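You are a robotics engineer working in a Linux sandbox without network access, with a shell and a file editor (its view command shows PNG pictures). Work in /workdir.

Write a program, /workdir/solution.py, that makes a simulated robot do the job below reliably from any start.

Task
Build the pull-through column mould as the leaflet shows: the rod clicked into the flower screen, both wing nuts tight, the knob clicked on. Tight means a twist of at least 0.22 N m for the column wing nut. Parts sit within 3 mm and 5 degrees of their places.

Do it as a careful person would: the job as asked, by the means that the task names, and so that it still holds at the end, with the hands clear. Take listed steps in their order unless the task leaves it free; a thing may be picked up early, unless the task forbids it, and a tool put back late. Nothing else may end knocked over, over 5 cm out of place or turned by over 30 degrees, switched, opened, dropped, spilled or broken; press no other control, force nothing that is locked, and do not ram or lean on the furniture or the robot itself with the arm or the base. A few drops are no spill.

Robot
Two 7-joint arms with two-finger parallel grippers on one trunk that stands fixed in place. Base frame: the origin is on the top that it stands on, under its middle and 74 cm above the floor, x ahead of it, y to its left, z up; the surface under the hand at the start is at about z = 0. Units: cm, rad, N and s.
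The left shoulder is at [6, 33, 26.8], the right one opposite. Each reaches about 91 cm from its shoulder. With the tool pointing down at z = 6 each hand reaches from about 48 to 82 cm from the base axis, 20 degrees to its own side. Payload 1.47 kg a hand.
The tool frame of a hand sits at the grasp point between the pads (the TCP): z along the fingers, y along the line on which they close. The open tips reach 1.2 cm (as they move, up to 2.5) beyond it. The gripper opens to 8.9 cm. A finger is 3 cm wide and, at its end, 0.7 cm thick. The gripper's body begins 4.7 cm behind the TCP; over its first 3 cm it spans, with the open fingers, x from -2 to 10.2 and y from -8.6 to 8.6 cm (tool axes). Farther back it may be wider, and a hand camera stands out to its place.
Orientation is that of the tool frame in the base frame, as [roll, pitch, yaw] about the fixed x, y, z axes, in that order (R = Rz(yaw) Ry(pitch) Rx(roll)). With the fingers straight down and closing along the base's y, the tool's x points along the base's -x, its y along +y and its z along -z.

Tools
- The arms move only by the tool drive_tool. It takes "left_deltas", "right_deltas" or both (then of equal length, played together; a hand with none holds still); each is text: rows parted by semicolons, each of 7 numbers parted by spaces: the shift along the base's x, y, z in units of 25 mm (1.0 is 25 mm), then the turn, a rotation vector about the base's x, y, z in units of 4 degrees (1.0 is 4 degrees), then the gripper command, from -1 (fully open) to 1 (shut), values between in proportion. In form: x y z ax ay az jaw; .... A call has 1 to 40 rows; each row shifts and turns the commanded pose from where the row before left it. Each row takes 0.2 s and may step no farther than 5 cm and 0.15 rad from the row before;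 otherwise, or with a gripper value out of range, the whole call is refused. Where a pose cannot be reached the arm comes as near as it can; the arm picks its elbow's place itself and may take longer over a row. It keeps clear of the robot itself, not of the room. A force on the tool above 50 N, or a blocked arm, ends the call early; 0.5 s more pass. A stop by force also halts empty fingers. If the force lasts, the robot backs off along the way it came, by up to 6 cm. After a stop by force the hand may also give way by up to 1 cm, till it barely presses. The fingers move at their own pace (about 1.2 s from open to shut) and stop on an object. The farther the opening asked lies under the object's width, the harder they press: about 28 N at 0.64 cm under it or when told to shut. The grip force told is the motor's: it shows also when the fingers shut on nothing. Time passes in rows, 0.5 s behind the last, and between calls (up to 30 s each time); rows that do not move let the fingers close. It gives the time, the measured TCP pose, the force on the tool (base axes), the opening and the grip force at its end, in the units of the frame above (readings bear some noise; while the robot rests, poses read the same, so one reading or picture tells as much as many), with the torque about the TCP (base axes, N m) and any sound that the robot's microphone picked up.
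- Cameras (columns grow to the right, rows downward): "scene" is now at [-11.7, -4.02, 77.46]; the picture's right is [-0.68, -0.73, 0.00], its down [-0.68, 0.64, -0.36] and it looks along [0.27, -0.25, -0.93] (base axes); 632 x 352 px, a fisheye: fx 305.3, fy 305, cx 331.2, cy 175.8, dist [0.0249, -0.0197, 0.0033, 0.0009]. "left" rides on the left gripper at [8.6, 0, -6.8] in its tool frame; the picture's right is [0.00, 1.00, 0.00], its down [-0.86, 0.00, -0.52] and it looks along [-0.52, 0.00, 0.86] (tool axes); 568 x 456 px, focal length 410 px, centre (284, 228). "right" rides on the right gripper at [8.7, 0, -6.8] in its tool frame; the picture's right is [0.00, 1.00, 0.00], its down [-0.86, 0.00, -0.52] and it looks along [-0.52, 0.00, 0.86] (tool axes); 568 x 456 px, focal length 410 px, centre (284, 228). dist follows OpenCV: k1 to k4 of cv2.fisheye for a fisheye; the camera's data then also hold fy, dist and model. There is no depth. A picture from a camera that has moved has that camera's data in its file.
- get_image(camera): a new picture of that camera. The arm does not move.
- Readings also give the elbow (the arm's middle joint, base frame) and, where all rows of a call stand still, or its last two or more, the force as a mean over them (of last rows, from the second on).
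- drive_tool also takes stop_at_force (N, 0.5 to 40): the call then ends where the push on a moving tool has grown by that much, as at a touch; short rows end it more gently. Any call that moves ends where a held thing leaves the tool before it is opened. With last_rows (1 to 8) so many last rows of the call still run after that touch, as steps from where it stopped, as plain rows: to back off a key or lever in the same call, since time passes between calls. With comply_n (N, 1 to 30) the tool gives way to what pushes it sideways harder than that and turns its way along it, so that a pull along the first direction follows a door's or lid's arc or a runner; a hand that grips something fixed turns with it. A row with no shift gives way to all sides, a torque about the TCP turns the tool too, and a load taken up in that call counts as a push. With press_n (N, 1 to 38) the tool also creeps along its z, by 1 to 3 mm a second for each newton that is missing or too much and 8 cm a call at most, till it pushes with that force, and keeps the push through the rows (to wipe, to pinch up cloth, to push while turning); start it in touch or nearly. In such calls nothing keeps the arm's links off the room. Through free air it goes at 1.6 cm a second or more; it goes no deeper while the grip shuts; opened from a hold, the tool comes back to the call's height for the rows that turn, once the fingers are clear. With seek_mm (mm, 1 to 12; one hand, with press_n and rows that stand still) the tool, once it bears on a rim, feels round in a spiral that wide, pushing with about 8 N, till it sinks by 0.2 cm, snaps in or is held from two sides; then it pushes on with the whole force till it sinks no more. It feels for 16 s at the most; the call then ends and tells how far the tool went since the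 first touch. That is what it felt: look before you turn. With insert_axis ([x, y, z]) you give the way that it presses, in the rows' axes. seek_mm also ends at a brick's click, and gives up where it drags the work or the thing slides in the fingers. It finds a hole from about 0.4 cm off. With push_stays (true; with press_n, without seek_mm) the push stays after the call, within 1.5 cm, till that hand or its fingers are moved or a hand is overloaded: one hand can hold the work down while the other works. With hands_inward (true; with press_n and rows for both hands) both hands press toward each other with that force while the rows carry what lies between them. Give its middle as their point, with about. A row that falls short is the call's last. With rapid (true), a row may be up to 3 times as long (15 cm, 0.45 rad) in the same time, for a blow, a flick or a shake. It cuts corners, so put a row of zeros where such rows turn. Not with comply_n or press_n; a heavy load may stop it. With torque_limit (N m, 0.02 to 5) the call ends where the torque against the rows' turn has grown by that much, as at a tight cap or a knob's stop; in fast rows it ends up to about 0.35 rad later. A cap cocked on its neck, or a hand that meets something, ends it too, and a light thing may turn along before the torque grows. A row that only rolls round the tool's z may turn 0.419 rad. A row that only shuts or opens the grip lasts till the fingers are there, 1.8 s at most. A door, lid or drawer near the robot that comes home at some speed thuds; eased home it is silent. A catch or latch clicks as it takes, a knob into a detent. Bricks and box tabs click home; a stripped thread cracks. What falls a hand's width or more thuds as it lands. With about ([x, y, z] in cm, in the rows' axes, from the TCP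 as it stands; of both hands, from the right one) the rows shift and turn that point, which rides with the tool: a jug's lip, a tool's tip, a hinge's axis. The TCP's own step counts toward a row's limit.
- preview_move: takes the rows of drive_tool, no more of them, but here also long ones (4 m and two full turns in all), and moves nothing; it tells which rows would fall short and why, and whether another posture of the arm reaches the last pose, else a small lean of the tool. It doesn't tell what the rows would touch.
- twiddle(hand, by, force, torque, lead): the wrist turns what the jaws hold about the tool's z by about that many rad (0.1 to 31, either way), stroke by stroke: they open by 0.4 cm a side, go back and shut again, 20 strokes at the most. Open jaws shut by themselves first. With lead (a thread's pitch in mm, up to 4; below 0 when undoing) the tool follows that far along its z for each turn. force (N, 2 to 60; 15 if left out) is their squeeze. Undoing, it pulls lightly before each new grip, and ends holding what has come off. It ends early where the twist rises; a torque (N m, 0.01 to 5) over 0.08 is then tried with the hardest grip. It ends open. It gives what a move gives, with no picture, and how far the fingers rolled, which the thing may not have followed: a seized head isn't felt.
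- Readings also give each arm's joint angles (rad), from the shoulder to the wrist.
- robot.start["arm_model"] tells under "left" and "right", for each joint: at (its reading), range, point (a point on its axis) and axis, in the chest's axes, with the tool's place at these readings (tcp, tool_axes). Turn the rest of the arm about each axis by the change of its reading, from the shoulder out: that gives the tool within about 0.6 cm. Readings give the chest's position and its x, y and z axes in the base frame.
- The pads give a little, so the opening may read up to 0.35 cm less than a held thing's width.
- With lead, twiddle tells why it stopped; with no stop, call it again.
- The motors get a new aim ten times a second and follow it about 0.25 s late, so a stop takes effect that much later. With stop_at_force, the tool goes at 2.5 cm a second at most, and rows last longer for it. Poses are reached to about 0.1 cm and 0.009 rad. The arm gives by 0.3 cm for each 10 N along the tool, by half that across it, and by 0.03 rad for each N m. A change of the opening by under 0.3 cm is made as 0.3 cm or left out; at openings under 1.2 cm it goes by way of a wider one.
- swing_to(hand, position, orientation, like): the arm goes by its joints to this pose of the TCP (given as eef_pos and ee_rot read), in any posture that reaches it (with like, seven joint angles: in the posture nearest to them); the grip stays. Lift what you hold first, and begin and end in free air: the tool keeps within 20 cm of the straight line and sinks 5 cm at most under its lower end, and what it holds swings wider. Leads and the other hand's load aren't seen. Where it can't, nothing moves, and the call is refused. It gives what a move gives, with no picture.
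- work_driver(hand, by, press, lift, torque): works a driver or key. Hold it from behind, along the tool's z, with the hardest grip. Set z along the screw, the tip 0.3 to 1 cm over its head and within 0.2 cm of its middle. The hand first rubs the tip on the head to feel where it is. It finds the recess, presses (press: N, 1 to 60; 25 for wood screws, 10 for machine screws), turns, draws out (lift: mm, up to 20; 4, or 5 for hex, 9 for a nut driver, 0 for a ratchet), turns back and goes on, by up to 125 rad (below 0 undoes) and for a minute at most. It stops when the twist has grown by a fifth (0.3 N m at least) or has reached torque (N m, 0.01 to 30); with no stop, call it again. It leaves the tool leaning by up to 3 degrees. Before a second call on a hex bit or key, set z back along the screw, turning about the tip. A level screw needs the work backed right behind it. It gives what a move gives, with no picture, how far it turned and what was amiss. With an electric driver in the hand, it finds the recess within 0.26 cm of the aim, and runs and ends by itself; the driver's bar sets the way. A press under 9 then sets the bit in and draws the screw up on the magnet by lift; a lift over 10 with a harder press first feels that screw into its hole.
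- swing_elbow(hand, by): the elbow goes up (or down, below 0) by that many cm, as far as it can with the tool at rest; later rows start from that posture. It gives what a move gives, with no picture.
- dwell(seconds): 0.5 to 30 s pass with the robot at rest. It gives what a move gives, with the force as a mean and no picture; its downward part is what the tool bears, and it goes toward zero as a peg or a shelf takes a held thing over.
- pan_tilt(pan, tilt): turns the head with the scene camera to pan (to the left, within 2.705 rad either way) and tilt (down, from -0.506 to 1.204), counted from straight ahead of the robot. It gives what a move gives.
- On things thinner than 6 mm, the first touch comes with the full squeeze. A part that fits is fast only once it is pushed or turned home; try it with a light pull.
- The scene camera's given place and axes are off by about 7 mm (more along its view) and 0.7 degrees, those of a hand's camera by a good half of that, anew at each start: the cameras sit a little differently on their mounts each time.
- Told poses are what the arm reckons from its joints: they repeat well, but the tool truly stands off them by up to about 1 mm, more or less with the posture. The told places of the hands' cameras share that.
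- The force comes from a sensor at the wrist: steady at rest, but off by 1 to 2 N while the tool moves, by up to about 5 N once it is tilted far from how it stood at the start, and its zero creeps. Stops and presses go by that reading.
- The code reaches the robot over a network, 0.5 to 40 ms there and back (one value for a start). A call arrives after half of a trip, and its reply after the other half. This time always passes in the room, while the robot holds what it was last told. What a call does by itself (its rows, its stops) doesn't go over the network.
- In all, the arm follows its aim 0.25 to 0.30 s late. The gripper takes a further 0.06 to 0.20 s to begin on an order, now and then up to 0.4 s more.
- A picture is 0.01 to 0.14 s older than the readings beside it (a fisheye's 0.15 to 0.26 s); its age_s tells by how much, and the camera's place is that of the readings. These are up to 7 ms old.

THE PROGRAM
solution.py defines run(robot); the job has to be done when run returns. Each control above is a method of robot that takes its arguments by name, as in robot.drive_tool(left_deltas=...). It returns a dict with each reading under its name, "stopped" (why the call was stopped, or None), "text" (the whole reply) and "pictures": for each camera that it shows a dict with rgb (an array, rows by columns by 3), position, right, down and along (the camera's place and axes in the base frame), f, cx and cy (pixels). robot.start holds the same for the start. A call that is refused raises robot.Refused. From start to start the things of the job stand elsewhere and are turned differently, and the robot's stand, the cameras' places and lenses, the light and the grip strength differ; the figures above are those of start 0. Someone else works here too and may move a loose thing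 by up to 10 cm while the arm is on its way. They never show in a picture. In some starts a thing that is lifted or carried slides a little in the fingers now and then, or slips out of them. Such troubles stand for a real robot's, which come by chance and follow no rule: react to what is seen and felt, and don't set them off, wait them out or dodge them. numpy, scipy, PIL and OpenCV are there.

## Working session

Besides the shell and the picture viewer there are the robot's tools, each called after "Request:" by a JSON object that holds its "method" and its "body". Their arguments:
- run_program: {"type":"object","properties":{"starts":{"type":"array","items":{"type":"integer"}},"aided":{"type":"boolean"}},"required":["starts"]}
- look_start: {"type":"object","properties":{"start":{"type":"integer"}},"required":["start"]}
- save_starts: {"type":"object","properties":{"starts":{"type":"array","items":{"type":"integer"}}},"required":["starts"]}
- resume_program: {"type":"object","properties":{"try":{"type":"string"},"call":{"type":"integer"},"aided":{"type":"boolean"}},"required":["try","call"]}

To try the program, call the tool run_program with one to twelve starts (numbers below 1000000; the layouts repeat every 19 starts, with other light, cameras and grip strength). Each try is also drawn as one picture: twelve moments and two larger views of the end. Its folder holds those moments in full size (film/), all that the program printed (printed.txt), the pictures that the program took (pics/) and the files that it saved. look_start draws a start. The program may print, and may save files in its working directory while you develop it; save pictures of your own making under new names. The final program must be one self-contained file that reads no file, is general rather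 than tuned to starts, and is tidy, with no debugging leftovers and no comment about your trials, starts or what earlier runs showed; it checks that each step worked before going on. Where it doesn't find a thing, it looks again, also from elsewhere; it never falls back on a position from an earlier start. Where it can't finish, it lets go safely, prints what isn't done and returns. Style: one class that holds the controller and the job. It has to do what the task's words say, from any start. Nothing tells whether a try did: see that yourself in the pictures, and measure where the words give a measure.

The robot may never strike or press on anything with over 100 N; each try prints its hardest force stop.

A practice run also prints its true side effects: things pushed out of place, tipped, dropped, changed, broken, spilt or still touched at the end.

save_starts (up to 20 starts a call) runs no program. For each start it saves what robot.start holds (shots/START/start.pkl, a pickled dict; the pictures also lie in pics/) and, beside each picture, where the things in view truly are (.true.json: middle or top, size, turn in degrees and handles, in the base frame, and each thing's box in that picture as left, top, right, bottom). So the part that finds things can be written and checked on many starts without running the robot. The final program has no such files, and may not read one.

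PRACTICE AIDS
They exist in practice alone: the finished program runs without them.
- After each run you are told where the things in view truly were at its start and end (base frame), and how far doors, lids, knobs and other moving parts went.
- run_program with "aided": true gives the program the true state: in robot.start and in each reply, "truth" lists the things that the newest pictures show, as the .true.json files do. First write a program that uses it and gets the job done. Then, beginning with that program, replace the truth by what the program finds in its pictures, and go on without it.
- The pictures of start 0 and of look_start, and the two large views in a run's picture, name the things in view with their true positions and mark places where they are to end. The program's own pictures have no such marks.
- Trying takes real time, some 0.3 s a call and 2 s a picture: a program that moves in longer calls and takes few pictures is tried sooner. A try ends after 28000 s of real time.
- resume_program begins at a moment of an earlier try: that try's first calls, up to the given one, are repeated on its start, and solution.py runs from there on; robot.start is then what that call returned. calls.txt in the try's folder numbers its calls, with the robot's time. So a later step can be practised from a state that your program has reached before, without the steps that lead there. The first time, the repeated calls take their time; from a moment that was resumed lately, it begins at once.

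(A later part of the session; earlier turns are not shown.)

```bash
cd /workdir && cat src/e_job.py src/z_run.py
```

```text
    # ------------------------------------------------------------------ choosing grips

    def standing_grips(self, name, rough):
        """Ways to take a standing part; a rough grip only serves to move it to a better place."""
        kind = kind_of(name)
        part = PARTS[kind]
        leans = {"tube": TUBE_LEANS, "plug": (0, 10, -10, 18, -18)}.get(kind, (0, 10, -10, 18, -18, 26, -26))
        headings = (0, 180) if kind == "bar" or (kind == "nut" and not rough) else range(0, 360, 15)
        offsets = (0.0, -3.0, 3.0) if kind == "bar" else (0.0,)
        opening = part.opening + 2.0 * (rough and kind == "nut")
        if rough:
            leans, offsets = (0, 15, 30, 45, -15, -30), (0.0, -3.0, 3.0, -6.5, 6.5) if kind == "bar" else (0.0, 0.8)
        for lean, offset, heading in product(leans, offsets, headings):
            axes = tool_axes(heading, lean)
            tips = about_z(heading) @ (-offset, 0, part.tip + 1.5 * abs(np.sin(np.radians(lean))))
            pose = frame(tips - axes[:, 2] * tip_reach(part.width), axes)
            if over_table(self.poses[name] @ pose, part.width) > 0.1:
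                yield SimpleNamespace(pose=pose, width=part.width, opening=opening, rough=rough, style=(lean, offset),
                                      cost=0.3 * (abs(lean) - abs(leans[0])) + (lean > 0) + 2 * abs(offset))

    def fallen_grips(self, name):
        """Rough grips across the widest place of a fallen part; the nearer to upright they can stand it, the better."""
        kind, lying = kind_of(name), self.poses[name]
        part, length = PARTS[kind], np.eye(3)[0 if kind == "bar" else 2]
        on_the_way = np.vstack([body_balls(kind) - (*height * lying[2, :3], 0) for height in range(4)])
        for side, heading, lean in product((0, 90) if kind == "bar" else (0,), range(0, 360, 15), range(-180, 180, 10)):
            axes = about_x(side) @ tool_axes(heading, lean)
            _, slant, rise = lying[2, :3] @ axes
            pinch, width = pinch_of(kind, axes[:, 1]) if abs(slant) < 0.52 and rise < -0.3 else (None, np.inf)
            if width > 6.5:
                continue
            spots = [(0, -0.4)] if side else PAD_SPOTS    # a bar that is laid over has to tip off the lower finger
            for later, hold in enumerate(part.holds):
                poses = [frame(pinch + hold * length + axes @ (-x, 0, depth - tip_reach(width)), axes) for x, depth in spots]
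                for poorer, pose in [(poorer, pose) for poorer, pose in enumerate(poses) if over_table(lying @ pose, width) > 0.1
                                     and clearance(pose, width + 2.4, on_the_way) > 0.3][:3]:
                    stood = stand_up(kind, pose, width + 2.0)
                    leans = 180 - np.array([tilt_of(lying @ pose), tilt_of(stood @ pose)])
                    tipping = max(0.0, tilt_of(stood) - bearing((part.height, part.width)) / 2)
                    cost = np.sum((leans / 30) ** 2) + 0.1 * tilt_of(stood) + 0.2 * tipping * part.height
                    cost += later + 1.5 * poorer + 12 * abs(slant) + leans[0] * (kind == "rod")
                    yield SimpleNamespace(pose=pose, width=width, opening=width + 2.4, rough=True, style=(lean, hold, poorer), cost=cost)

    def seat(self, name):
        """Where a part belongs in the mould."""
        x = {"first nut": POST_SPACING, "second nut": -POST_SPACING}.get(name, 0.0)
        return self.poses["base"] @ upright(x, 0, PARTS[kind_of(name)].seat)

    def seat_turns(self, hand, name, grip):
        """The turns of a part on its seat that a hand can make with this grip, as (cost, turn), best first."""
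        part = PARTS[kind_of(name)]
        balls = self.obstacles([name, *{"plug", "screen", "tube", "bar"} & set(self.fitted)])
        balls = balls[balls[:, 2] > 2.0]
        options = []
        for turn in (0, 180) if name == "bar" else range(0, 360, 15):
            pose = spun(self.seat(name), turn) @ grip
            over = shifted(pose, z=part.over - part.seat)
            if apart(self.within_span(hand, over), over) < 0.01:
                options.append((self.strain(hand, pose, part.width + 1.2, balls), turn))
        return sorted(option for option in options if np.isfinite(option[0]))

    def seat_turn(self, name, grip):
        """The best of these turns that the robot says the working hand can reach, or None."""
        load = SimpleNamespace(name=name, pose=inverse(grip))
        for _, turn in self.seat_turns(self.hand, name, grip)[:8]:
            goal = spun(self.seat(name), turn) @ grip
            if self.in_reach(self.route(self.hand, self.aim[self.hand], goal, PARTS[kind_of(name)].width, load)):
                return turn
        return None

    def choose_grip(self, name, failed):
        """Picks the hand and the grip for a part, unlike the failed tool poses, and brings that hand to work."""
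        pose, balls = self.poses[name], self.obstacles([name])
        standing = [self.standing_grips(name, rough) for rough in (False, True) if tilt_of(pose) < 25]
        for grips in standing + [self.fallen_grips(name)]:
            options, placing = [], {}
            for grip, hand in product(grips, HANDS):
                cost = grip.cost + self.strain(hand, pose @ grip.pose, grip.opening, balls) + 5.0 * (hand != self.hand)
                if np.isfinite(cost) and not grip.rough:
                    if (hand, grip.style) not in placing:
                        placing[hand, grip.style] = min(self.seat_turns(hand, name, grip.pose), default=(np.inf,))[0]
                    cost += placing[hand, grip.style]
                if np.isfinite(cost):
                    cost += sum(15.0 for old in failed if np.linalg.norm(turn_between(old, pose @ grip.pose)) < 0.6)
                    options.append((cost, hand, grip))
            options.sort(key=lambda option: option[0])
            for hand in dict.fromkeys(option[1] for option in options):
                self.use(hand)
                useless = []
                for grip in [option[2] for option in options if option[1] == hand][:60]:
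                    if grip.style in useless:
                        continue
                    way = self.route(hand, self.aim[hand], pose @ grip.pose, grip.opening)
                    descent = [shifted(pose @ grip.pose, z=height) for height in range(2, 24, 2)]
                    if min(clearance(corner, grip.opening, balls) for corner in way[-5:] + descent) > 0.2 and self.in_reach(way):
                        if grip.rough or self.seat_turn(name, grip.pose) is not None:
                            self.trace("grip", name, grip.style, grip.rough)
                            return grip
                        useless.append(grip.style)
        raise RuntimeError(f"no hand can take the {name} where it is")

    # ------------------------------------------------------------------ handling

    def still_there(self, name, slack):
        """Looks at a part again; False where it has been moved."""
        expected = self.poses[name]
        return (self.locate(name) and apart(self.poses[name], expected) < slack
                and np.linalg.norm(turn_between(self.poses[name], expected)) < 0.4 * slack)

    def take(self, name):
        """Picks a part up, looking at it again on the way in case it has been moved."""
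        failed = []
        for _ in range(10):
            grip = self.choose_grip(name, failed)
            goal = self.poses[name] @ grip.pose
            hover = corners_of(kind_of(name), self.poses[name])[:, 2].max() + 2.0 - over_table(goal, grip.width)
            self.grip(grip.opening)
            self.travel(shifted(goal, z=hover), slack=1.5)
            if not self.still_there(name, 1.0):
                continue
            goal = self.poses[name] @ grip.pose
            self.move(shifted(goal, z=hover - 1.0))
            if not self.move(shifted(goal, z=0.3), 0.5, stop_at_force=6) or self.miss(shifted(goal, z=0.3)) > 0.5:
                failed.append(goal)
            else:
                self.settle(goal)
                if not self.still_there(name, 0.6 if grip.rough else 0.3):
                    continue
                if self.close_on(name, grip):
                    self.rise(4.5, 1.0)
                    if not grip.rough:
                        return
                    self.set_aside()
                    continue
            self.move(shifted(goal, z=hover))
            self.search(name)
        raise RuntimeError(f"could not get hold of the {name}")

    def close_on(self, name, grip):
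        """Shuts the fingers on a part; False, with the fingers open again, where they do not find its width."""
        self.grip(grip.width - 1.0 if grip.width > 3.0 else 0.0)
        if not grip.width - 0.45 < self.sense("width") < max(grip.width + 0.45, grip.opening - 1.7):
            self.grip(grip.opening)
            return False
        pose = inverse(self.tool()) @ self.poses[name]
        self.load = SimpleNamespace(name=name, width=grip.width, pose=shifted(pose, y=-middle_of(kind_of(name), pose)[1]))
        return True

    def holding_at(self, place, height=0.0):
        """The tool's pose that holds the load at a height over a place."""
        return shifted(place, z=height) @ inverse(self.load.pose)

    def feel_down(self, place, probe, near, slack):
        """Lowers the load from near over a place, shifted by a probe; False, and up again, where it stops short."""
        aim = shifted(place, *about_z(heading_of(self.tool()))[:, :2] @ probe)
        self.settle(self.holding_at(aim, near), self.load.pose[:3, 3])
        for force in (5, 9):
            self.move(self.holding_at(aim, -0.6), 0.2, stop_at_force=force)
            gap = (self.tool() @ self.load.pose)[2, 3] - place[2, 3]
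            self.trace("gap", self.load.name, gap)
            if gap < slack:
                return True
        self.move(self.holding_at(aim, max(near, gap) + 0.7), 0.5)
        return False

    def free_places(self):
        """Places where the load can be stood down and both hands can get at it, best first."""
        free = self.bare & ~self.off_table & ~footprint(self.obstacles())
        room = np.minimum(ndimage.distance_transform_edt(free) * CELL, 10.0)[::12, ::12].ravel()
        places = TABLE[::12, ::12].reshape(-1, 3)
        cost = 0.05 * np.linalg.norm(places - self.tool()[:3, 3], axis=1) - room
        cost += 0.1 * np.linalg.norm(places - COMMON_GROUND, axis=1)
        rest = [carry(self.poses["rest"], (0, 0, ROD_IN_REST))] * (self.load.name == "rod")
        return rest + list(places[cost.argsort()[:40]])

    def set_aside(self):
        """Puts the load down on a free place, as upright as the grip allows, and sees how it has come to stand."""
        name, hand = self.load.name, self.hand
        balls, opening = self.obstacles(), min(FULL_OPENING, self.sense("width") + 2.0)
        self.locate_load()
        stood = stand_up(kind_of(name), inverse(self.load.pose), opening)
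        stood = shifted(stood, z=max(0.0, -over_table(self.holding_at(stood), opening)))
        for free in self.free_places():
            cost, turn = min((self.strain(hand, self.holding_at(upright(*free, turn) @ stood), opening, balls), turn)
                             for turn in range(0, 360, 15))
            place = upright(*free, turn) @ stood
            if np.isfinite(cost) and self.in_reach(self.route(hand, self.aim[hand], self.holding_at(place), opening, self.load)):
                self.travel(self.holding_at(place, 5.0), slack=1.5)
                self.locate_load()
                if any(self.feel_down(place, probe, 3.8, 1.5) for probe in PROBES[:None if free[2] else 1]):
                    break
        else:
            raise RuntimeError(f"there is no room to put the {name} down")
        self.load, self.poses[name] = None, place
        self.grip(opening)
        self.move(self.aim[hand] @ frame((0, 0, -2.0)), 1.0)
        self.rise(corners_of(kind_of(name), place)[:, 2].max() + 4.5 - self.tool()[2, 3])
        if tilt_of(self.tool()) < 145:
            self.search(name)
        else:
            self.locate(name)

    def bring_over(self):
        """Carries the load to just over its seat; gives the turn with which it is to go on."""
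        name = self.load.name
        part = PARTS[kind_of(name)]
        for _ in range(3):
            self.locate_load()
            turn = self.seat_turn(name, inverse(self.load.pose))
            if turn is None:
                break
            above = self.holding_at(spun(self.seat(name), turn), part.over - part.seat + 2.5)
            self.travel(self.within_span(self.hand, above), slack=1.5)
            if self.check("base", self.locate_load()):
                self.move(self.holding_at(spun(self.seat(name), turn), part.over - part.seat))
                return turn
            self.search("base")
        raise RuntimeError(f"the {self.hand} hand cannot bring the {name} to the mould")

    def insert(self):
        """Lowers the load into the mould till it is felt to stand on its seat."""
        name = self.load.name
        part = PARTS[kind_of(name)]
        turn, near = self.bring_over(), part.entry - part.seat + 0.5
        self.move(self.holding_at(spun(self.seat(name), turn), near + 0.7), 0.5, stop_at_force=6)
        for probe in PROBES:
            self.check("base", self.locate_load())
            self.poses[name] = spun(self.seat(name), turn)
            if self.feel_down(self.poses[name], probe, near, 0.25):
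                return
        raise RuntimeError(f"the {name} does not go down onto its seat")

    def release(self):
        part, self.load = PARTS[kind_of(self.load.name)], None
        self.grip(part.width + 1.2)

    def push(self, force):
        """Pushes straight down till a click is heard, the force is reached or the part slides in the fingers."""
        floor = self.tool()[2, 3] - 0.6
        for _ in range(16):
            felt = self.sense("force")
            if self.clicked() or felt[2] > force or self.tool()[2, 3] < floor:
                break
            self.drive([shifted(self.aim[self.hand], *np.clip(0.015 * felt[:2], -0.05, 0.05), -0.25)] * 3)
        self.trace("push")
        aim = self.aim[self.hand]
        self.move(shifted(aim, z=self.tool()[2, 3] - aim[2, 3]))

    def click_in(self, name):
        """Pushes a part home in the grip, and with the fingertips on its top where the grip is too weak."""
        part = PARTS[name]
        self.push(26.0)
        self.release()
        if not self.clicked():
            self.rise(part.height - part.tip + 2.5)
            self.grip(0.0)
            top = self.seat(name)[:3, 3] + (0, 0, part.height + tip_reach(0.0))
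            pose = frame(top, tool_axes(heading_of(self.tool())))
            self.settle(shifted(pose, z=1.0))
            self.move(shifted(pose, z=-0.5), 0.2, stop_at_force=4)
            self.push(30.0)
            self.rise(1.5)
        if not self.clicked():
            raise RuntimeError(f"the {name} did not click")

    # ------------------------------------------------------------------ wing nuts

    def nut_station(self, name):
        """Brings a hand to work that can turn over a nut; gives its pose with the last joint in the middle."""
        position = (*self.seat(name)[:2, 3], NUT_HOME + 0.8 + tip_reach(2.2))
        balls = self.obstacles(self.fitted + [name, "base"])
        options = []
        for hand, bias in product(HANDS, (0, -40, 40)):
            pose = frame(position, tool_axes(bearing(position - self.shoulder[hand]) + 180 + bias))
            cost = max(self.strain(hand, spun(pose, turn), 4.8, balls) for turn in range(-90, 91, 30))
            options.append((cost + 5.0 * (hand != self.hand), hand, pose))
        for _, hand, pose in sorted(options, key=lambda option: option[0]):
            self.use(hand)
            sweep = [spun(pose, turn) for turn in (45, 90, 0, -45, -90)]
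            if self.in_reach(self.route(hand, self.aim[hand], pose, 4.8) + sweep):
                return pose
        raise RuntimeError(f"no hand can turn the {name}")

    def run_down(self, name):
        """Spins a nut down its post between loosely shut fingers, which push the wings but cannot drag the post."""
        self.grip(4.8)
        middle = self.nut_station(name)
        wings = wrap(bearing(self.poses[name][:3, 0]) - bearing(middle[:3, 0]), 180)

        def sweep(a, b, step):
            return [spun(middle, turn) for turn in np.linspace(a, b, int(abs(b - a) / step) + 2)[1:]]

        self.travel(shifted(spun(middle, wings), z=3.0))
        if not self.check(name, self.look()):
            raise RuntimeError(f"the {name} is not on its post")
        middle[:2, 3] = self.poses[name][:2, 3]
        self.move(spun(middle, wings), 0.5, stop_at_force=6)
        self.settle(spun(middle, wings))
        self.grip(2.2)
        for stroke in range(20):
            free = self.drive(sweep(wings, -90, 15), torque_limit=0.11)
            if not free:
                self.trace("strokes", stroke)
                return middle
            self.drive([4.8] + sweep(-90, 90, 22) + [2.2])
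            wings = 90
        raise RuntimeError(f"the {name} does not take its thread")

    def twist(self, samples=3):
        """The torque against a clockwise turn, as a mean of several readings."""
        torques = []
        for _ in range(samples):
            self.rest(2)
            torques.append(self.sense("ft_torque")[2])
        return np.mean(torques)

    def tighten(self, name, middle):
        """Turns a snug nut on in small steps, bearing down on it so that the base cannot turn along."""
        self.grip(4.8)
        at = wrap(bearing(self.tool()[:3, 0]) - bearing(middle[:3, 0]))
        wings = wrap(at + 27 - 30, 180) + 30
        self.drive([spun(middle, turn) for turn in np.linspace(at, wings, 12)])
        self.poses[name] = upright(*middle[:2, 3], NUT_HOME, bearing(middle[:3, 0]) + wings)
        self.check(name, self.look())
        self.settle(shifted(spun(middle, wings), z=-0.4))
        zero = self.twist(6)
        bias = self.sense("force")
        self.grip(0.0)
        floor = self.aim[self.hand][2, 3] - 0.3
        torque, turned = 0.0, 0.0
        while torque < NUT_TORQUE and turned < 100:
            felt, aim = self.sense("force") - bias, self.aim[self.hand]
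            sink = np.clip(0.02 * (felt[2] - 8.0), max(-0.15, floor - aim[2, 3]), 0.1) if torque > 0.12 else 0.0
            step = np.clip((NUT_TORQUE - torque) / 0.02, 2.0, 6.0)
            self.move(shifted(spun(aim, -step), *np.clip(0.01 * felt[:2], -0.06, 0.06), sink))
            turned += step
            torque = self.twist(2 if torque < 0.2 else 4) - zero
        self.trace('tight', turned, torque)
        self.move(shifted(spun(self.aim[self.hand], 4.0), z=0.2))
        self.grip(4.8)
        self.rise(3.0)
        self.poses[name] = spun(self.poses[name], -turned)
        self.check(name, self.look())
        if torque < NUT_TORQUE:
            raise RuntimeError(f"the {name} does not come tight")

    # ------------------------------------------------------------------ the job

    def fit(self, name):
        """Takes one part from the table to its place in the mould and fastens it there."""
        self.take(name)
        self.sounds = ""
        self.insert()
        if name in ("rod", "knob"):
            self.click_in(name)
        else:
            self.release()
        if kind_of(name) == "nut":
            self.tighten(name, self.run_down(name))
        else:
            self.rise(PARTS[name].height - PARTS[name].tip + 2.0)
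            self.check(name, self.look())
        self.fitted.append(name)

    def let_go(self):
        """Lifts the hand clear, and puts down what it still holds."""
        if self.load:
            self.climb(self.tool()[2, 3] + 3.0)
            self.set_aside()
        elif self.sense("gripper_force") > 3.0:
            self.grip(min(FULL_OPENING, self.sense("width") + 2.0))
        self.climb()

    def persist(self, step, name=None):
        """Does a step, starting it afresh where it goes wrong."""
        for tries_left in (3, 2, 1, 0):
            try:
                if tries_left < 3:
                    self.let_go()
                    if name:
                        self.search(name)
                return step(name) if name else step()
            except (RuntimeError, self.robot.Refused) as trouble:
                if not tries_left:
                    raise
                print(f"Trying again: {trouble}.")

    def build(self):
        try:
            self.hand = "left"
            self.use("right")
            self.persist(self.survey)
            for name in STEPS:
                self.persist(self.fit, name)
        except (RuntimeError, self.robot.Refused) as trouble:
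            print(f"Stopped: {trouble}. Not done: {', '.join(name for name in STEPS if name not in self.fitted)}.")
        try:
            self.let_go()
        except (RuntimeError, self.robot.Refused) as trouble:
            print(f"The hand is not clear: {trouble}.")


def run(robot):
    MouldBuilder(robot).build()
```

```bash
cd /workdir && cat src/d_vision.py
```

```text
    # ------------------------------------------------------------------ seeing

    def look(self):
        """A view from the working hand's camera, taken at rest."""
        self.rest(1)
        picture = self.robot.get_image(camera=self.hand)["pictures"][self.hand]
        view = make_view(picture, self.mount[self.hand], self.tool(), float(self.sense("width")))
        if self.hand in self.wood:
            balance(view, self.wood[self.hand])
        return view

    def look_down(self, place):
        """A view of the table from high above a place, or from as near to there as the arm gets."""
        shoulder = self.shoulder[self.hand][:2]
        arm = place - shoulder
        position = (*shoulder + unit(arm) * max(np.linalg.norm(arm), 24.0), 42.5)
        self.travel(self.within_span(self.hand, frame(position, tool_axes(bearing(arm) + 180, -22))), slack=np.inf)
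        if not self.load and self.opening[self.hand] < FULL_OPENING:
            self.grip(FULL_OPENING)
        return self.look()

    def circle(self, place):
        """Close views of a place from four sides."""
        hand, views = self.hand, []
        self.grip(FULL_OPENING)
        arm = place - self.shoulder[hand][:2]
        place = self.shoulder[hand][:2] + unit(arm) * max(np.linalg.norm(arm), 20.0)
        for roll, height in ((-135, 24), (-45, 31), (45, 24), (135, 31)):
            pose = frame((*place, height), tool_axes(bearing(arm) + 180 + roll))
            while clearance(self.within_span(hand, pose), FULL_OPENING, self.obstacles()) < 2.5:
                pose = shifted(pose, z=1.0)
            self.travel(self.within_span(hand, pose), slack=np.inf)
            views.append(self.look())
        return views

    def fit_mount(self, views, base):
        """Fits the camera's true place on the hand, and the base, to views of the base from all sides."""
        mount, covers, marks = self.mount[self.hand], self.others("base"), []
        for view in views:
            seen = best_fit([view], "base", base, [(2, 2, 0, 0, 0, 5)], (0.5, 0.5, 0.5, 1, 1, 1), covers)[0]
            points, across, offsets, clarity = edge_offsets(view, "base", seen, view.covers + covers)
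            marks.append((view, carry(inverse(seen), points), project(view, points) + offsets * across, across,
                          clarity * (np.abs(offsets) < 1.5)))
        total, spread = np.zeros(12), np.array([0.4] * 6 + [2, 2, 0, 0, 0, 5])
        for scale in (32, 16, 8, 4, 3, 3, 3, 3):
            rows = []
            for view, local, pixels, across, clarity in marks:
                points = carry(base, local)
                moves = np.c_[-pixel_rates(view, points, view.told @ mount), pixel_rates(view, points, base),
                              pixels - project(view, points)]
                rows.append(np.c_[(moves / across[:, None]).real / scale, clarity * scale ** 2])
            rows = np.vstack(rows)
            change = solve(rows[:, :12], rows[:, 12], rows[:, 13], spread, total)
            mount[:], base, total = mount @ nudge(change[:6]), base @ nudge(change[6:]), total + change
        return base

    def calibrate(self):
        """Circles over the base to learn how the working hand's camera sits on its mount."""
        hand, views = self.hand, self.circle(self.poses["base"][:2, 3])
        self.wood.setdefault(hand, wood_tone(views))
        for done in range(6):
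            self.put("base", self.fit_mount(views, self.poses["base"]))
            share = refine(views, "base", self.poses["base"], np.zeros(6), self.others("base"))[1]
            self.trace("calibrate", "base", share, self.poses["base"])
            if done and share > 0.5:
                self.calibrated.append(hand)
                return
        self.mount[hand][:] = np.eye(4)
        raise RuntimeError(f"the {hand} camera does not make out the base")

    def chart(self, views):
        """Maps the bare table, and the wide areas where there is none: the floor and the standing leaflets."""
        self.bare |= table_map(views, [view.bare for view in views], 0.0) > 0
        wide = wide_areas(~self.bare, 57)
        self.off_table = wide | (TABLE[..., 0] < -2.5) | footprint(self.columns)
        ahead = cv2.erode(np.uint8(wide), np.ones((1, 9))) * (TABLE[..., 0] > 35)
        balls = []
        for column in range(0, TABLE.shape[1], 6):
            if ahead[:, column].any() and np.mean(wide[56:164, column]) < 0.5:
                x, y, _ = TABLE[ahead[:, column].argmax() - 2, column]
                balls += [(x + LEAFLET_FOOT + side * max(0.0, LEAFLET_FOOT * (1 - z / LEAFLET_TOP) - 2.15), y, z, 2.2)
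                          for z in range(0, 25, 3) for side in (-1, 1)]
        self.leaflets = np.reshape(balls, (-1, 4))

    def find(self, name, views, tilts=(0,)):
        """Looks for a thing all over the table that the views show; False where it is not there."""
        kind = kind_of(name)
        bodies = self.bodies([name, "rod"] + ["base"] * any(tilts))
        taken = self.off_table | footprint(bodies[bodies[:, 2] < 4.0])
        play = np.array((1, 1, 0, 0, 0, 0)) * (0.5 if self.hand in self.calibrated else 1.5)
        found = []
        for tilt in tilts:
            reach = np.array((3.0 if kind == "bar" else 1.5, 1.5, 0, 0, 0, 10 if tilt else LOOKS[kind].turn))
            reach[:2] *= 0.5 if kind == "nut" else 1.0
            for guess in candidates(views, kind, tilt, taken, 8):
                showing = [view for view in views if shows(view, project(view, middle_of(kind, guess)))]
                if showing:
                    pivot = level_pivot(kind, guess)
                    pose = best_fit(showing, kind, guess, [reach], np.minimum(reach, 5) / 3, pivot=pivot)[0]
                    fits = [(view, *best_fit([view], kind, pose, [play], play, pivot=pivot)) for view in showing]
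                    found.append((np.mean([share * colour_contrast(view, kind, fit) for view, fit, share in fits]), pose))
        score, pose = max(found, key=lambda option: option[0], default=(0.0, None))
        self.trace("find", name, score, pose)
        if score > LOOKS[kind].afar:
            self.put(name, pose)
        return score > LOOKS[kind].afar

    def discount(self, views, name):
        """Counts as bare what the views show of the known things, so that only the one that is sought stands out."""
        for view in views:
            for thing in self.others(name):
                view.bare |= morph(silhouette(view, [thing]), cv2.MORPH_DILATE, 3) & coloured(view, thing[0])
            view.bare = morph(view.bare, cv2.MORPH_CLOSE, 1)
            view.bare |= wide_areas(~view.bare, 71) & coloured(view, "paper")
        return views

    def examine(self, name, views):
        """Circles over a part to see how it lies, for it may have tipped over; False where it is something else."""
        kind = kind_of(name)
        place = middle_of(kind, self.poses[name])
        self.use(self.nearest_hand(place))
        views = views + self.discount(self.circle(place[:2]), name)
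        pose, share = free_fit(views, kind, self.poses[name], self.others(name))
        if kind == "rod" and warmth(views, carry(pose, (0, 0, 1))) < warmth(views, carry(pose, (0, 0, 16))):
            pose = turned_over(kind, pose)    # its foot is of brass
        if kind in ("tube", "bar") and pose[2, 2] + 0.2 * pose[:3, 2] @ unit(COMMON_GROUND - place) < 0:
            pose = turned_over(kind, pose)    # either way up will do
        self.poses[name] = settled(kind, pose)
        self.trace("examine", name, share, self.poses[name])
        return share > LOOKS[kind].close

    def rod_in_rest(self, views):
        rod = shifted(self.poses["rest"], z=ROD_IN_REST)
        play = (0.3, 0.3, 0, 0, 0, 0)
        share = best_fit(views, "rod", rod, [play], play, self.others("rod"))[1]
        self.trace("check", "rod", share, rod)
        if share > LOOKS["rod"].close:
            self.poses["rod"] = rod
        return share > LOOKS["rod"].close

    def search(self, name):
        """Finds a thing from above: round where it was last, then all over the table from new places."""
        fallen = PARTS[kind_of(name)].fallen if name in STEPS else ()
        near = [self.poses[name][:2, 3]] if name in self.poses else []
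        for place in near + [np.add(place, (3, -4)) for place in SURVEY]:
            if self.calibrated and not self.load:
                self.use(self.nearest_hand(place))
            across = about_z(bearing(place - self.shoulder[self.hand][:2]))[:2, 1]
            views = [self.look_down(place + 7.0 * side * across) for side in (-1, 1)]
            self.chart(views)
            if name == "rod" and self.rod_in_rest(views):
                return
            if self.find(name, self.discount(views, name), (0, *fallen)) and (not fallen or self.examine(name, views)):
                return
        raise RuntimeError(f"the {name} is nowhere to be seen")

    def survey(self):
        """Looks the table over for the parts, and for whatever else the hands have to keep off."""
        views = [self.look_down(np.array(place)) for place in SURVEY]
        self.wood[self.hand] = wood_tone(views)
        for view in views:
            balance(view, self.wood[self.hand])
        self.chart(views)
        if not self.find("base", views):
            self.search("base")
        self.calibrate()
        self.bare[:] = False
        self.chart(views)
        for name in ("plug", "screen", "knob", "bar", "rest", "tube", "first nut", "second nut"):
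            if not self.find(name, views):
                self.search(name)
        self.poses["rod"] = shifted(self.poses["rest"], z=ROD_IN_REST)
        strange = [~view.bare & ~morph(silhouette(view, self.others()), cv2.MORPH_DILATE, 6) for view in views]
        cells = (table_map(views, strange, 1.5) > 0.6) & ~morph(self.off_table, cv2.MORPH_DILATE, 2.0 / CELL)
        cells = morph(morph(cells, cv2.MORPH_OPEN, 1), cv2.MORPH_DILATE, 2)
        self.clutter = np.reshape([(x, y, 1.5, 0.9) for x, y, _ in TABLE[::4, ::4][cells[::4, ::4]]], (-1, 4))

    def others(self, name=None):
        """Kind and pose of every known thing but one."""
        poses = {**self.poses, **({self.load.name: self.tool() @ self.load.pose} if self.load else {})}
        return [(kind_of(other), pose) for other, pose in poses.items() if other != name]

    def put(self, name, pose):
        """Notes where a thing is; what stands on it goes along."""
        if name in self.poses:
            if pose[:2, 0] @ self.poses[name][:2, 0] < 0 and pose[2, 2] > 0.999:
                pose = spun(pose, 180)
            in_rest = name == "rest" and "rod" in self.poses and apart(self.poses["rod"], self.poses["rest"]) < 0.5
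            for rider in self.fitted if name == "base" else ["rod"] * int(in_rest):
                self.poses[rider] = pose @ inverse(self.poses[name]) @ self.poses[rider]
        self.poses[name] = pose

    def check(self, name, view):
        """Measures a thing afresh close to its known pose; False where it is not there."""
        kind, askew = kind_of(name), tilt_of(self.poses[name]) > 0.1
        wide = np.array((1.0, 1.0, 0, 0, 0, 5 if askew else LOOKS[kind].turn / 2))
        pose, share = best_fit([view], kind, self.poses[name], [0.35 * wide, wide], np.minimum(wide, 9) / 3,
                               self.others(name), level_pivot(kind, self.poses[name]))
        self.trace("check", name, share, pose)
        there = share > LOOKS[kind].close * (0.6 if askew else 1.0)
        if there:
            self.put(name, pose)
        return there

    def locate(self, name):
        """Measures a thing where it stood, else searches for it; False where the hand had to leave for that."""
        view = self.look()
        if name != "rod" or apart(self.poses["rod"], self.poses["rest"]) > 0.5:
            missing = None if self.check(name, view) else name
        elif self.check("rest", view):
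            missing = None if self.rod_in_rest([view]) else "rod"
        else:
            missing = "rest"
        if missing:
            self.search(missing)
        return not missing

    def locate_load(self):
        """Measures how the load sits in the fingers, where it may have slid or turned; gives the view."""
        view = self.look()
        kind, pose = kind_of(self.load.name), self.tool() @ self.load.pose
        pinch = carry(self.tool(), (0, 0, tip_reach(self.load.width) - 0.8))
        pivot = inverse(pose) @ frame(pinch, about_z(heading_of(self.tool())))
        play, turn = float(kind != "rod"), 20.0 * (kind == "nut")
        reaches = [(0, 0, 0.4, 0, 3 * play, turn), (0, 0, 1.2, 0, 8 * play, turn), (0, 0, 3.0, 0, 3 * play, 0)]
        spread = (0.08 * play, 0.05, 0.3, 0.5, 1.5 * play, LOOKS[kind].turn / 20)
        pose, share = best_fit([view], kind, pose, reaches, spread, pivot=pivot)
        self.trace("held", self.load.name, share, pose)
        if share > 0.7 * LOOKS[kind].close:
            self.load.pose = inverse(self.tool()) @ pose
        return view
```

```bash
cd /workdir && cat dev/z_log.py dev/z_tip.py dev/traces.py dev/steps.py dev/ed.py; ls runs | tail -20
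```

```text
import pickle, time, traceback
class Logged(MouldBuilder):
    log=[]; steps=[]
    def note(self,r):
        super().note(r); h=self.hand
        self.steps.append(dict(t=r['time'],hand=h,tool=self.tool(),aim=self.aim[h],load=self.load and self.load.name,w=r[h+'_width'],g=r[h+'_gripper_force'],F=r[h+'_force'],T=r[h+'_ft_torque'],q=r[h+'_joint angles'],truth=r.get('truth'),heard=r.get('heard'),stopped=r['stopped'],call=self.robot.calls))
        if r.get('heard') and 'snap' not in r['heard']: print('HEARD',r['heard'],r['time'])
    def trace(self,*a):
        self.steps[-1].setdefault('trace',[]).append(a)
    def look(self):
        v=super().look()
        self.log.append(dict(hand=self.hand,tool=self.tool(),w=float(self.sense('width')),truth=self.robot.last.get('truth'),t=self.reading['time'],load=self.load and (self.load.name,self.load.pose.copy()),poses=dict(self.poses),step=len(self.steps)-1,call=self.robot.calls))
        return v
    def fit(self,name):
        self.states.append((self.robot.calls,name,pickle.dumps({k:v for k,v in vars(self).items() if k not in('robot','reading','states')})))
        super().fit(name)
class Counted:
    def __init__(s,r): s.r=r; s.calls=0; s.start=r.start; s.Refused=r.Refused
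    def __getattr__(s,n):
        def f(**k):
            s.calls+=n!="preview_move"; s.last=getattr(s.r,n)(**k); return s.last
        return f
def run(robot):
    m=Logged(Counted(robot)); m.states=[]; t=time.time()
    try: m.build()
    except Exception as e: print(traceback.format_exc()[-400:])
    pickle.dump((m.log,m.steps,m.mount,m.wood,m.states),open('log.pkl','wb')); print('done',len(m.fitted),round(time.time()-t))


import pickle, time, traceback
class Logged(MouldBuilder):
    log=[]; steps=[]
    def note(self,r):
        super().note(r); h=self.hand
        self.steps.append(dict(t=r['time'],hand=h,tool=self.tool(),aim=self.aim[h],load=self.load and self.load.name,w=r[h+'_width'],g=r[h+'_gripper_force'],F=r[h+'_force'],T=r[h+'_ft_torque'],q=r[h+'_joint angles'],truth=r.get('truth'),heard=r.get('heard'),stopped=r['stopped'],call=self.robot.calls))
        if r.get('heard') and 'snap' not in r['heard']: print('HEARD',r['heard'],r['time'])
    def trace(self,*a):
        self.steps[-1].setdefault('trace',[]).append(a)
    def look(self):
        v=super().look()
        self.log.append(dict(hand=self.hand,tool=self.tool(),w=float(self.sense('width')),truth=self.robot.last.get('truth'),t=self.reading['time'],load=self.load and (self.load.name,self.load.pose.copy()),poses=dict(self.poses),step=len(self.steps)-1,call=self.robot.calls))
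        return v
    def fit(self,name):
        self.states.append((self.robot.calls,name,pickle.dumps({k:v for k,v in vars(self).items() if k not in('robot','reading','states')})))
        super().fit(name)
class Counted:
    def __init__(s,r): s.r=r; s.calls=0; s.start=r.start; s.Refused=r.Refused
    def __getattr__(s,n):
        def f(**k):
            s.calls+=n!="preview_move"; s.last=getattr(s.r,n)(**k); return s.last
        return f
class Tip(Logged):
    done=()
    def bring_over(self):
        name=self.load.name
        if name in self.done: return super().bring_over()
        self.done+=(name,); rng=np.random.default_rng(int(abs(self.tool()[0,3])*100)); k=kind_of(name)
        for _ in range(300):
            lean=-rng.uniform(*{'plug':(95,110),'screen':(85,100),'rod':(50,70),'tube':(70,90)}.get(k,(65,90)))
            g=frame((*(self.tool()[:2,3]+rng.normal(0,5,2)),0),tool_axes(rng.uniform(0,360),lean))
            g=shifted(g,z=1.5-min(over_table(g,8.9),corners_of(k,g@self.load.pose)[:,2].min()))
            b=self.obstacles()
            if distance.cdist(corners_of(k,g@self.load.pose)[:,:2],b[:,:2]).min()>4 and self.strain(self.hand,g,8.9,b)<3 and self.in_reach(self.route(self.hand,self.aim[self.hand],g,self.load.width,self.load)): break
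        else: return super().bring_over()
        self.travel(g); self.load=None; self.grip(8.9); self.poses[name]=upright(*g[:2,3]); raise RuntimeError('tip '+name)
    def run_down(self,name): self.rise(4.)
    def tighten(self,*a): pass
def run(robot):
    m=Tip(Counted(robot)); m.states=[]; t=time.time()
    try: m.build()
    except Exception as e: print(traceback.format_exc()[-400:])
    pickle.dump((m.log,m.steps,m.mount,m.wood,m.states),open('log.pkl','wb')); print('done',len(m.fitted),round(time.time()-t))
import pickle,numpy as np,sys,glob
sys.path.insert(0,'/workdir')
for pat in sys.argv[1:]:
  for r in sorted(glob.glob(f'/workdir/runs/{pat}*')):
    try: steps=pickle.load(open(f'{r}/log.pkl','rb'))[1]
    except Exception: continue
    out=[]
    for s in steps:
        for t in s.get('trace',[]):
            k=t[0]
            if k=='grip': out.append(f"\n  {t[1]} {s['hand'][0]}{t[2]}{'R' if t[3] else ''} t{s['t']:.0f}")
            elif k=='check': out.append(f"{t[1][:2]}{t[2]*100:.0f}")
            elif k=='held': out.append(f"h{t[2]*100:.0f}")
            elif k=='gap': out.append(f"gap{t[2]:.2f}")
            elif k=='tight': out.append(f"tight{t[1]:.0f}/{t[2]:.2f}")
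            elif k=='strokes': out.append(f"str{t[1]}")
            elif k=='push': out.append(f"push{s['F'][2]:.0f}")
            elif k=='find': out.append(f"F{t[1][:2]}{t[2]*100:.0f}")
    print(r.split('/')[-1],*out)
import pickle,numpy as np,sys
sys.path.insert(0,'/workdir')
from scipy.spatial.transform import Rotation
np.set_printoptions(precision=2,suppress=True)
log,steps=pickle.load(open(f'/workdir/runs/{sys.argv[1]}/log.pkl','rb'))[:2]
t0,t1=map(float,sys.argv[2:4]); key=sys.argv[4] if len(sys.argv)>4 else '##'
for s in steps:
    if t0<=s['t']<=t1:
        T=s['tool']; hd=np.degrees(np.arctan2(-T[1,0],-T[0,0])); ln=np.degrees(np.arcsin(-T[2,0]))
        print(s['t'],s['hand'][0],T[:3,3],f'h{hd:.0f} l{ln:.0f}',s['w'],s['F'],(s['stopped'] or '')[11:60],s.get('trace',''),[(o['centre'],o['yaw'],o['tilt']) for o in s.get('truth') or [] if key in o['name']])
A='/workdir/src/a_head.py'; S='/workdir/src/b_sight.py'; H='/workdir/src/b_shapes.py'; V='/workdir/src/d_vision.py'; C='/workdir/src/c_motion.py'; J='/workdir/src/e_job.py'
def sub(f,a,b,n=1):
    s=open(f).read(); assert s.count(a)>=1,(f,a)
    if n==1: assert s.count(a)==1,('many',f,a)
    open(f,'w').write(s.replace(a,b))
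def between(f,a,b,new):
    s=open(f).read(); i=s.index(a); j=s.index(b,i+1) if b else len(s); open(f,'w').write(s[:i]+new+s[j:])
022_start11
022_start13
022_start16
022_start17
022_start4
022_start8
022_start9
023_start19
023_start20
023_start24
023_start26
023_start31
023_start34
023_start36
023_start37
024_start0
025_start0
025_start1
025_start12
025_start5
```

```bash
cd /workdir; python3 dev/traces.py 025; for s in 0 1 5; do echo == $s; cat runs/025_start$s/printed.txt | cut -c1-200; done
```

```text
025_start0 Fba64 Fpl66 Fsc60 Fkn51 Fba60 Fre46 Ftu38 Ffi32 Fse31 
  plug l(0, 0.0) t94 pl78 pl76 h50 h53 gap0.09 pl76 Fpl71 
  plug l(0, 0.0) t163 pl78 pl76 h59 h66 ba82 h57 ba86 gap-0.13 pl70 
  screen l(0, 0.0) t204 sc86 sc83 Fsc66 
  screen r(0, 0.0) t270 sc79 sc77 h77 h71 ba80 h66 ba86 gap-0.14 sc71 
  rod r(0, 0.0) t311 re66 ro80 re71 ro84 ro5 Fro37 
  rod l(-90, 1, 6)R t376 ro42 ro28 h32 h27 gap2.86 gap-0.01 ro81 
  rod l(0, 0.0) t427 re71 ro85 re73 ro84 h79 h81 ba83 h80 ba85 gap0.01 push14 ro79 
  tube l(-25, 0.0) t466 tu55 tu50 Ftu47 
  tube l(-50, 3, 0)R t517 tu40 tu41 h44 h46 gap0.13 Ftu1 Ftu4 Ftu1 Ftu5 Ftu38 
  tube r(60, 3, 0)R t622 tu33 tu28 h30 h21 gap-0.15 Ftu37 
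  tube r(-25, 0.0) t691 tu55 tu45 h52 h52 ba55 h58 ba53 gap0.01 tu69 
  bar r(-18, 0.0) t734 ba76 ba69 Fba68 
  bar r(-10, -3, 0)R t790 ba79 ba84 h45 h39 gap-0.70 Fba70 
  bar r(-170, 0, 0)R t866 ba77 ba72 h57 h64 gap-0.65 Fba71 
  bar r(10, 0, 0)R t934 ba77 ba72 h65 h65 gap-0.64 Fba56 
  bar r(10, 0, 0)R t1000 ba75 ba68 h64 h64 gap-0.55 Fba64 
  bar r(-170, 0, 0)R t1066 ba74 ba70 h60 h65 gap-0.60 Fba61 
  bar r(-170, 0, 0)R t1133 ba74 ba78 h63 h67 gap-0.60 Fba61 
  bar r(-170, 0, 0)R t1201 ba74 ba72 h62 h70 gap-0.58 Fba62 
  bar r(-170, 0, 0)R t1266 ba74 ba70 h65 h68 gap-0.56 Fba63 
  bar r(-170, 0, 0)R t1332 ba73 ba81 h63 h67 gap-0.59 Fba61 
  bar r(-170, 0, 0)R t1397 ba73 ba67 h54 h62 gap-0.17 Fba73 Fba74 
  bar l(-18, 0.0) t1510 ba80 ba74 h57 h60 ba77 h60 ba75 gap-0.04 ba87 
  first nut r(0, 0.0) t1566 fi58 fi70 Ffi41 
  first nut r(-50, 0, 5)R t1623 fi46 fi33 Ffi50 
  first nut r(-60, 0, 5)R t1676 fi52 fi44 Ffi51 
  first nut r(-50, 0, 5)R t1731 fi49 fi43 Ffi47 
  first nut r(-50, 0, 5)R t1788 fi46 fi35 Ffi55 
  first nut r(-90, 0, 4)R t1844 fi52 fi46 Ffi54 
  first nut r(-90, 0, 4)R t1895 fi53 fi47 Ffi51 
  first nut r(-70, 0, 5)R t1948 fi50 fi45 Ffi54 
  first nut r(-60, 0, 5)R t2002 fi51 fi42 Ffi51 
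  first nut r(-90, 0, 4)R t2054 fi44 fi43 Ffi52 
  first nut r(-90, 0, 4)R t2105 fi49 fi49 Ffi52 Ffi51 
  first nut r(-90, 0, 4)R t2195 fi42 fi46 Ffi52 
  first nut r(-90, 0, 6)R t2250 fi47 fi44 Ffi53 
  first nut r(-90, 0, 4)R t2305 fi44 fi48 Ffi51 
  first nut r(-90, 0, 6)R t2356 fi41 fi44 Ffi51 
  first nut r(-90, 0, 4)R t2413 fi43 fi48 Ffi50 
  first nut r(-60, 0, 5)R t2466 fi54 fi48 Ffi44 
  first nut r(-60, 0, 5)R t2522 fi49 fi42 Ffi46 
  first nut r(-70, 0, 5)R t2578 fi50 fi55 h54 h61 gap-0.03 Ffi46 
  first nut r(0, 0.0) t2649 fi66 fi69 h67 h55 ba66 h66 ba64 gap0.07 
  second nut r(18, 0.0) t2683 se52 se61 Fse47 
  second nut r(0, 0.0) t2739 se63 se68 h61 h67 ba47 h66 ba4 gap1.66 gap1.49 h67 ba4 gap1.81 gap1.77 h68 ba5 gap1.66 gap1.68 h65 ba5 gap1.77 gap1.77 h68 ba5 gap1.45 gap1.36 h67 ba5 gap1.75 gap1.74 h70 ba5 gap1.50 gap0.39 h35 ba5 gap0.37 gap0.37 h24 ba4 gap1.75 gap-0.15 
  knob r(10, 0.0) t2870 kn30 Fkn44 Fkn46 Fkn46 
  knob r(30, 0.8)R t2984 kn54 kn47 h53 h59 gap0.01 kn60 
  knob r(0, 0.0) t3024 kn66 kn61 Fkn56 
  knob r(0, 0.0) t3075 kn70 kn63 h61 h59 ba3 Fba18 Fba31 h58 h59 ba77 h58 ba80 gap0.00 push15 kn72
025_start1 Fba64 Fpl69 Fsc65 Fkn56 Fba64 Fre48 Ftu33 Ffi36 Fse32 
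  plug l(0, 0.0) t97 pl72 pl71 h48 h46 gap-0.02 pl73 Fpl70 
  plug l(0, 0.0) t173 pl73 pl74 h52 h51 ba79 h62 ba84 gap0.06 pl65 
  screen l(0, 0.0) t210 sc80 sc74 h65 h75 ba81 h70 ba86 gap0.09 sc71 
  rod l(0, 0.0) t242 re68 ro81 re70 ro80 ro11 Fro35 
  rod r(-90, 1, 6)R t304 ro56 ro32 h27 h40 gap2.93 gap2.91 gap2.90 gap2.89 gap2.91 gap2.90 gap2.89 gap2.89 gap2.87 gap2.86 gap2.87 gap2.85 gap2.86 gap2.85 gap-0.16 ro54 
  rod r(0, 0.0) t405 re76 ro9 ro18 Fro6 ro0 Fro1 ro22 Fro9 ro17 Fro23 ro27 Fro21 ro10 Fro22 
  rod l(-90, 6.5, 4)R t538 ro31 ro9 Fro17 ro0 Fro10 ro0 Fro16 ro26 Fro12 ro14 Fro27 ro50 
  rod r(0, 0.0) t686 re80 ro9 ro16 Fro6 ro0 Fro15 ro28 Fro14 ro14 Fro25 ro22 Fro11 ro7 Fro22 
  rod l(-90, 6.5, 4)R t790 ro24 ro6 Fro17 
  rod l(-90, 6.5, 1)R t838 ro17 ro0 Fro9 ro0 Fro7 ro24 Fro15 ro16 Fro20 ro19 Fro11 ro8 Fro23 ro9 Fro11
025_start12 Fba70 Fpl74 Fsc65 Fkn58 Fba63 Fre50 Ftu42 Ffi38 Fse36 
  plug r(0, 0.0) t54 pl80 pl79 Fpl88 
  plug r(-140, 0, 1)R t119 pl62 pl58 h49 h50 gap-0.11 Fpl80 
  plug r(0, 0.0) t190 pl81 pl82 h48 h57 ba82 h60 ba86 gap0.04 pl67 
  screen r(0, 0.0) t233 sc85 sc78 h82 h78 gap-0.10 sc87 Fsc67 
  screen r(0, 0.0) t302 sc86 sc83 h75 h72 ba87 h67 ba88 gap0.11 sc72 
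  rod r(0, 0.0) t342 re73 ro88 re77 ro87 ro4 Fro51 
  rod r(90, 4, 6)R t396 ro65 ro68 h58 h53 gap0.08 ro69 
  rod r(0, 0.0) t443 re77 ro80 re76 ro69 h58 h80 ba83 h81 ba82 gap0.02 push14 ro80 
  tube r(-25, 0.0) t479 tu60 tu51 Ftu41 
  tube r(-50, 3, 0)R t523 tu45 tu46 h43 h45 gap-0.00 Ftu45 
  tube r(-25, 0.0) t591 tu64 tu51 h55 h56 ba63 h60 ba63 gap0.78 gap-0.00 tu73 
  bar r(26, 0.0) t637 ba80 ba72 Fba66 
  bar r(18, 0.0) t695 ba79 ba74 h70 h66 ba42 h62 ba61 gap-0.02 ba73 
  first nut r(0, 0.0) t735 fi65 fi78 Ffi49 
  first nut r(0, 0.0) t797 fi64 fi76 h67 h66 ba71 h71 ba73 gap0.00 
  second nut r(0, 0.0) t832 se63 se77 Fse46 
  second nut r(0, 0.0) t885 se65 se80 h68 h70 ba19 Fba26 h58 h70 ba77 h72 ba76 gap0.00 
  knob r(0, 0.0) t933 kn79 kn71 Fkn40 
  knob r(-90, 0, 1)R t987 kn67 kn77 h63 h65 gap-0.56 Fkn64 
  knob r(0, 0.0) t1064 kn74 kn69 h66 h64 ba82 h64 ba82 gap0.03 push16 kn77
025_start5 Fba61 Fpl67 Fsc63 Fkn54 Fba59 Fre47 Ftu42 Ffi33 Fse31 
  plug r(0, 0.0) t54 pl76 pl77 Fpl74 
  plug r(0, 0.0) t110 pl70 pl71 h49 h57 ba84 h69 ba78 gap-0.08 pl63 
  screen r(0, 0.0) t149 sc1 Fsc67 
  screen r(0, 0.0) t185 sc80 sc81 Fsc64 
  screen r(0, 0.0) t243 sc72 sc65 h66 h73 ba84 h74 ba87 gap0.01 sc74 
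  rod r(0, 0.0) t282 re72 ro82 re76 ro85 ro29 Fro39 
  rod r(-90, 1, 6)R t337 ro41 ro34 h38 h50 gap3.69 gap3.68 gap3.81 gap3.77 gap3.66 gap3.63 gap3.60 gap3.59 gap3.67 gap3.63 gap3.55 gap3.50 gap3.61 gap3.58 gap3.70 gap3.68 gap3.60 gap3.57 gap3.46 gap3.43 gap3.58 gap3.56 gap3.60 gap3.56 gap3.77 gap3.75 gap3.60 gap3.59 gap3.55 gap3.55 gap3.58 gap3.55 gap3.58 gap3.56 gap3.55 gap3.55 gap3.60 gap3.58 h44 gap4.79 gap4.80 h47 h52 gap4.92 gap4.87 gap4.84 gap4.78 gap4.89 gap4.78 gap4.99 gap4.97 gap4.89 gap4.95 gap4.74 gap4.67 gap4.85 gap4.93 gap4.94 gap4.91 gap4.72 gap4.58 gap5.19 gap5.17 gap4.79 gap4.75 gap4.82 gap4.82 gap4.81 gap4.70 gap4.98 gap4.91 gap4.54 gap4.46 gap5.09 gap5.03 gap4.70 gap4.66 gap4.83 gap4.74 gap4.90 gap4.81 h50 h52 gap4.96 gap4.93 gap4.70 gap4.56 gap4.57 gap4.45 gap4.70 gap4.65 gap4.71 gap4.71 gap4.85 gap4.67 gap4.82 gap4.75 gap4.91 gap4.82 gap4.69 gap4.56 gap5.09 gap5.08 gap4.87 gap4.82 gap4.70 gap4.67 gap4.89 gap4.79 gap4.79 gap4.70 gap4.59 gap4.46 gap4.95 gap4.85 gap4.59 gap4.55 gap4.87 gap4.74 gap5.00 gap4.96 h52 h50 gap4.70 gap4.60 gap4.68 gap4.67 gap4.66 gap4.68 gap4.77 gap4.71 gap4.64 gap4.53 gap4.85 gap4.80 gap4.74 gap4.63 gap4.76 gap4.64 gap4.60 gap4.56 gap4.79 gap4.73 gap4.73 gap4.69 gap4.75 gap4.67 gap4.76 gap4.89 gap4.72 gap4.63 gap4.53 gap4.54 gap4.88 gap4.79 gap4.76 gap4.63 gap4.85 gap4.82 gap4.95 gap4.93
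== 0
Trying again: the left hand did not get to [  8.1 -13.8  13.2].
Trying again: tip screen.
Trying again: tip rod.
Trying again: tip tube.
Trying again: tip bar.
Trying again: could not get hold of the bar.
Trying again: tip first nut.
Trying again: could not get hold of the first nut.
Trying again: tip second nut.
Trying again: no hand can take the knob where it is.
Trying again: no hand can take the knob where it is.
Trying again: tip knob.
done 8 3195
== 1
Trying again: the left hand did not get to [ 10.2 -18.8   9.7].
Trying again: tip rod.
Trying again: no hand can take the rod where it is.
Trying again: no hand can take the rod where it is.
Stopped: the rod is nowhere to be seen. Not done: rod, tube, bar, first nut, second nut, knob.
done 2 917
== 5
Trying again: the plug slipped out of the fingers.
Trying again: tip screen.
Trying again: tip rod.
Trying again: the right hand did not get to [28.1 -9.1 12.5].
Trying again: the right hand did not get to [25.1 -6.2 12.4].
Stopped: the right hand did not get to [25.1 -6.2 12.5]. Not done: rod, tube, bar, first nut, second nut, knob.
The hand is not clear: the right hand did not get to [25.1 -6.2 12.5].
done 2 1006
```

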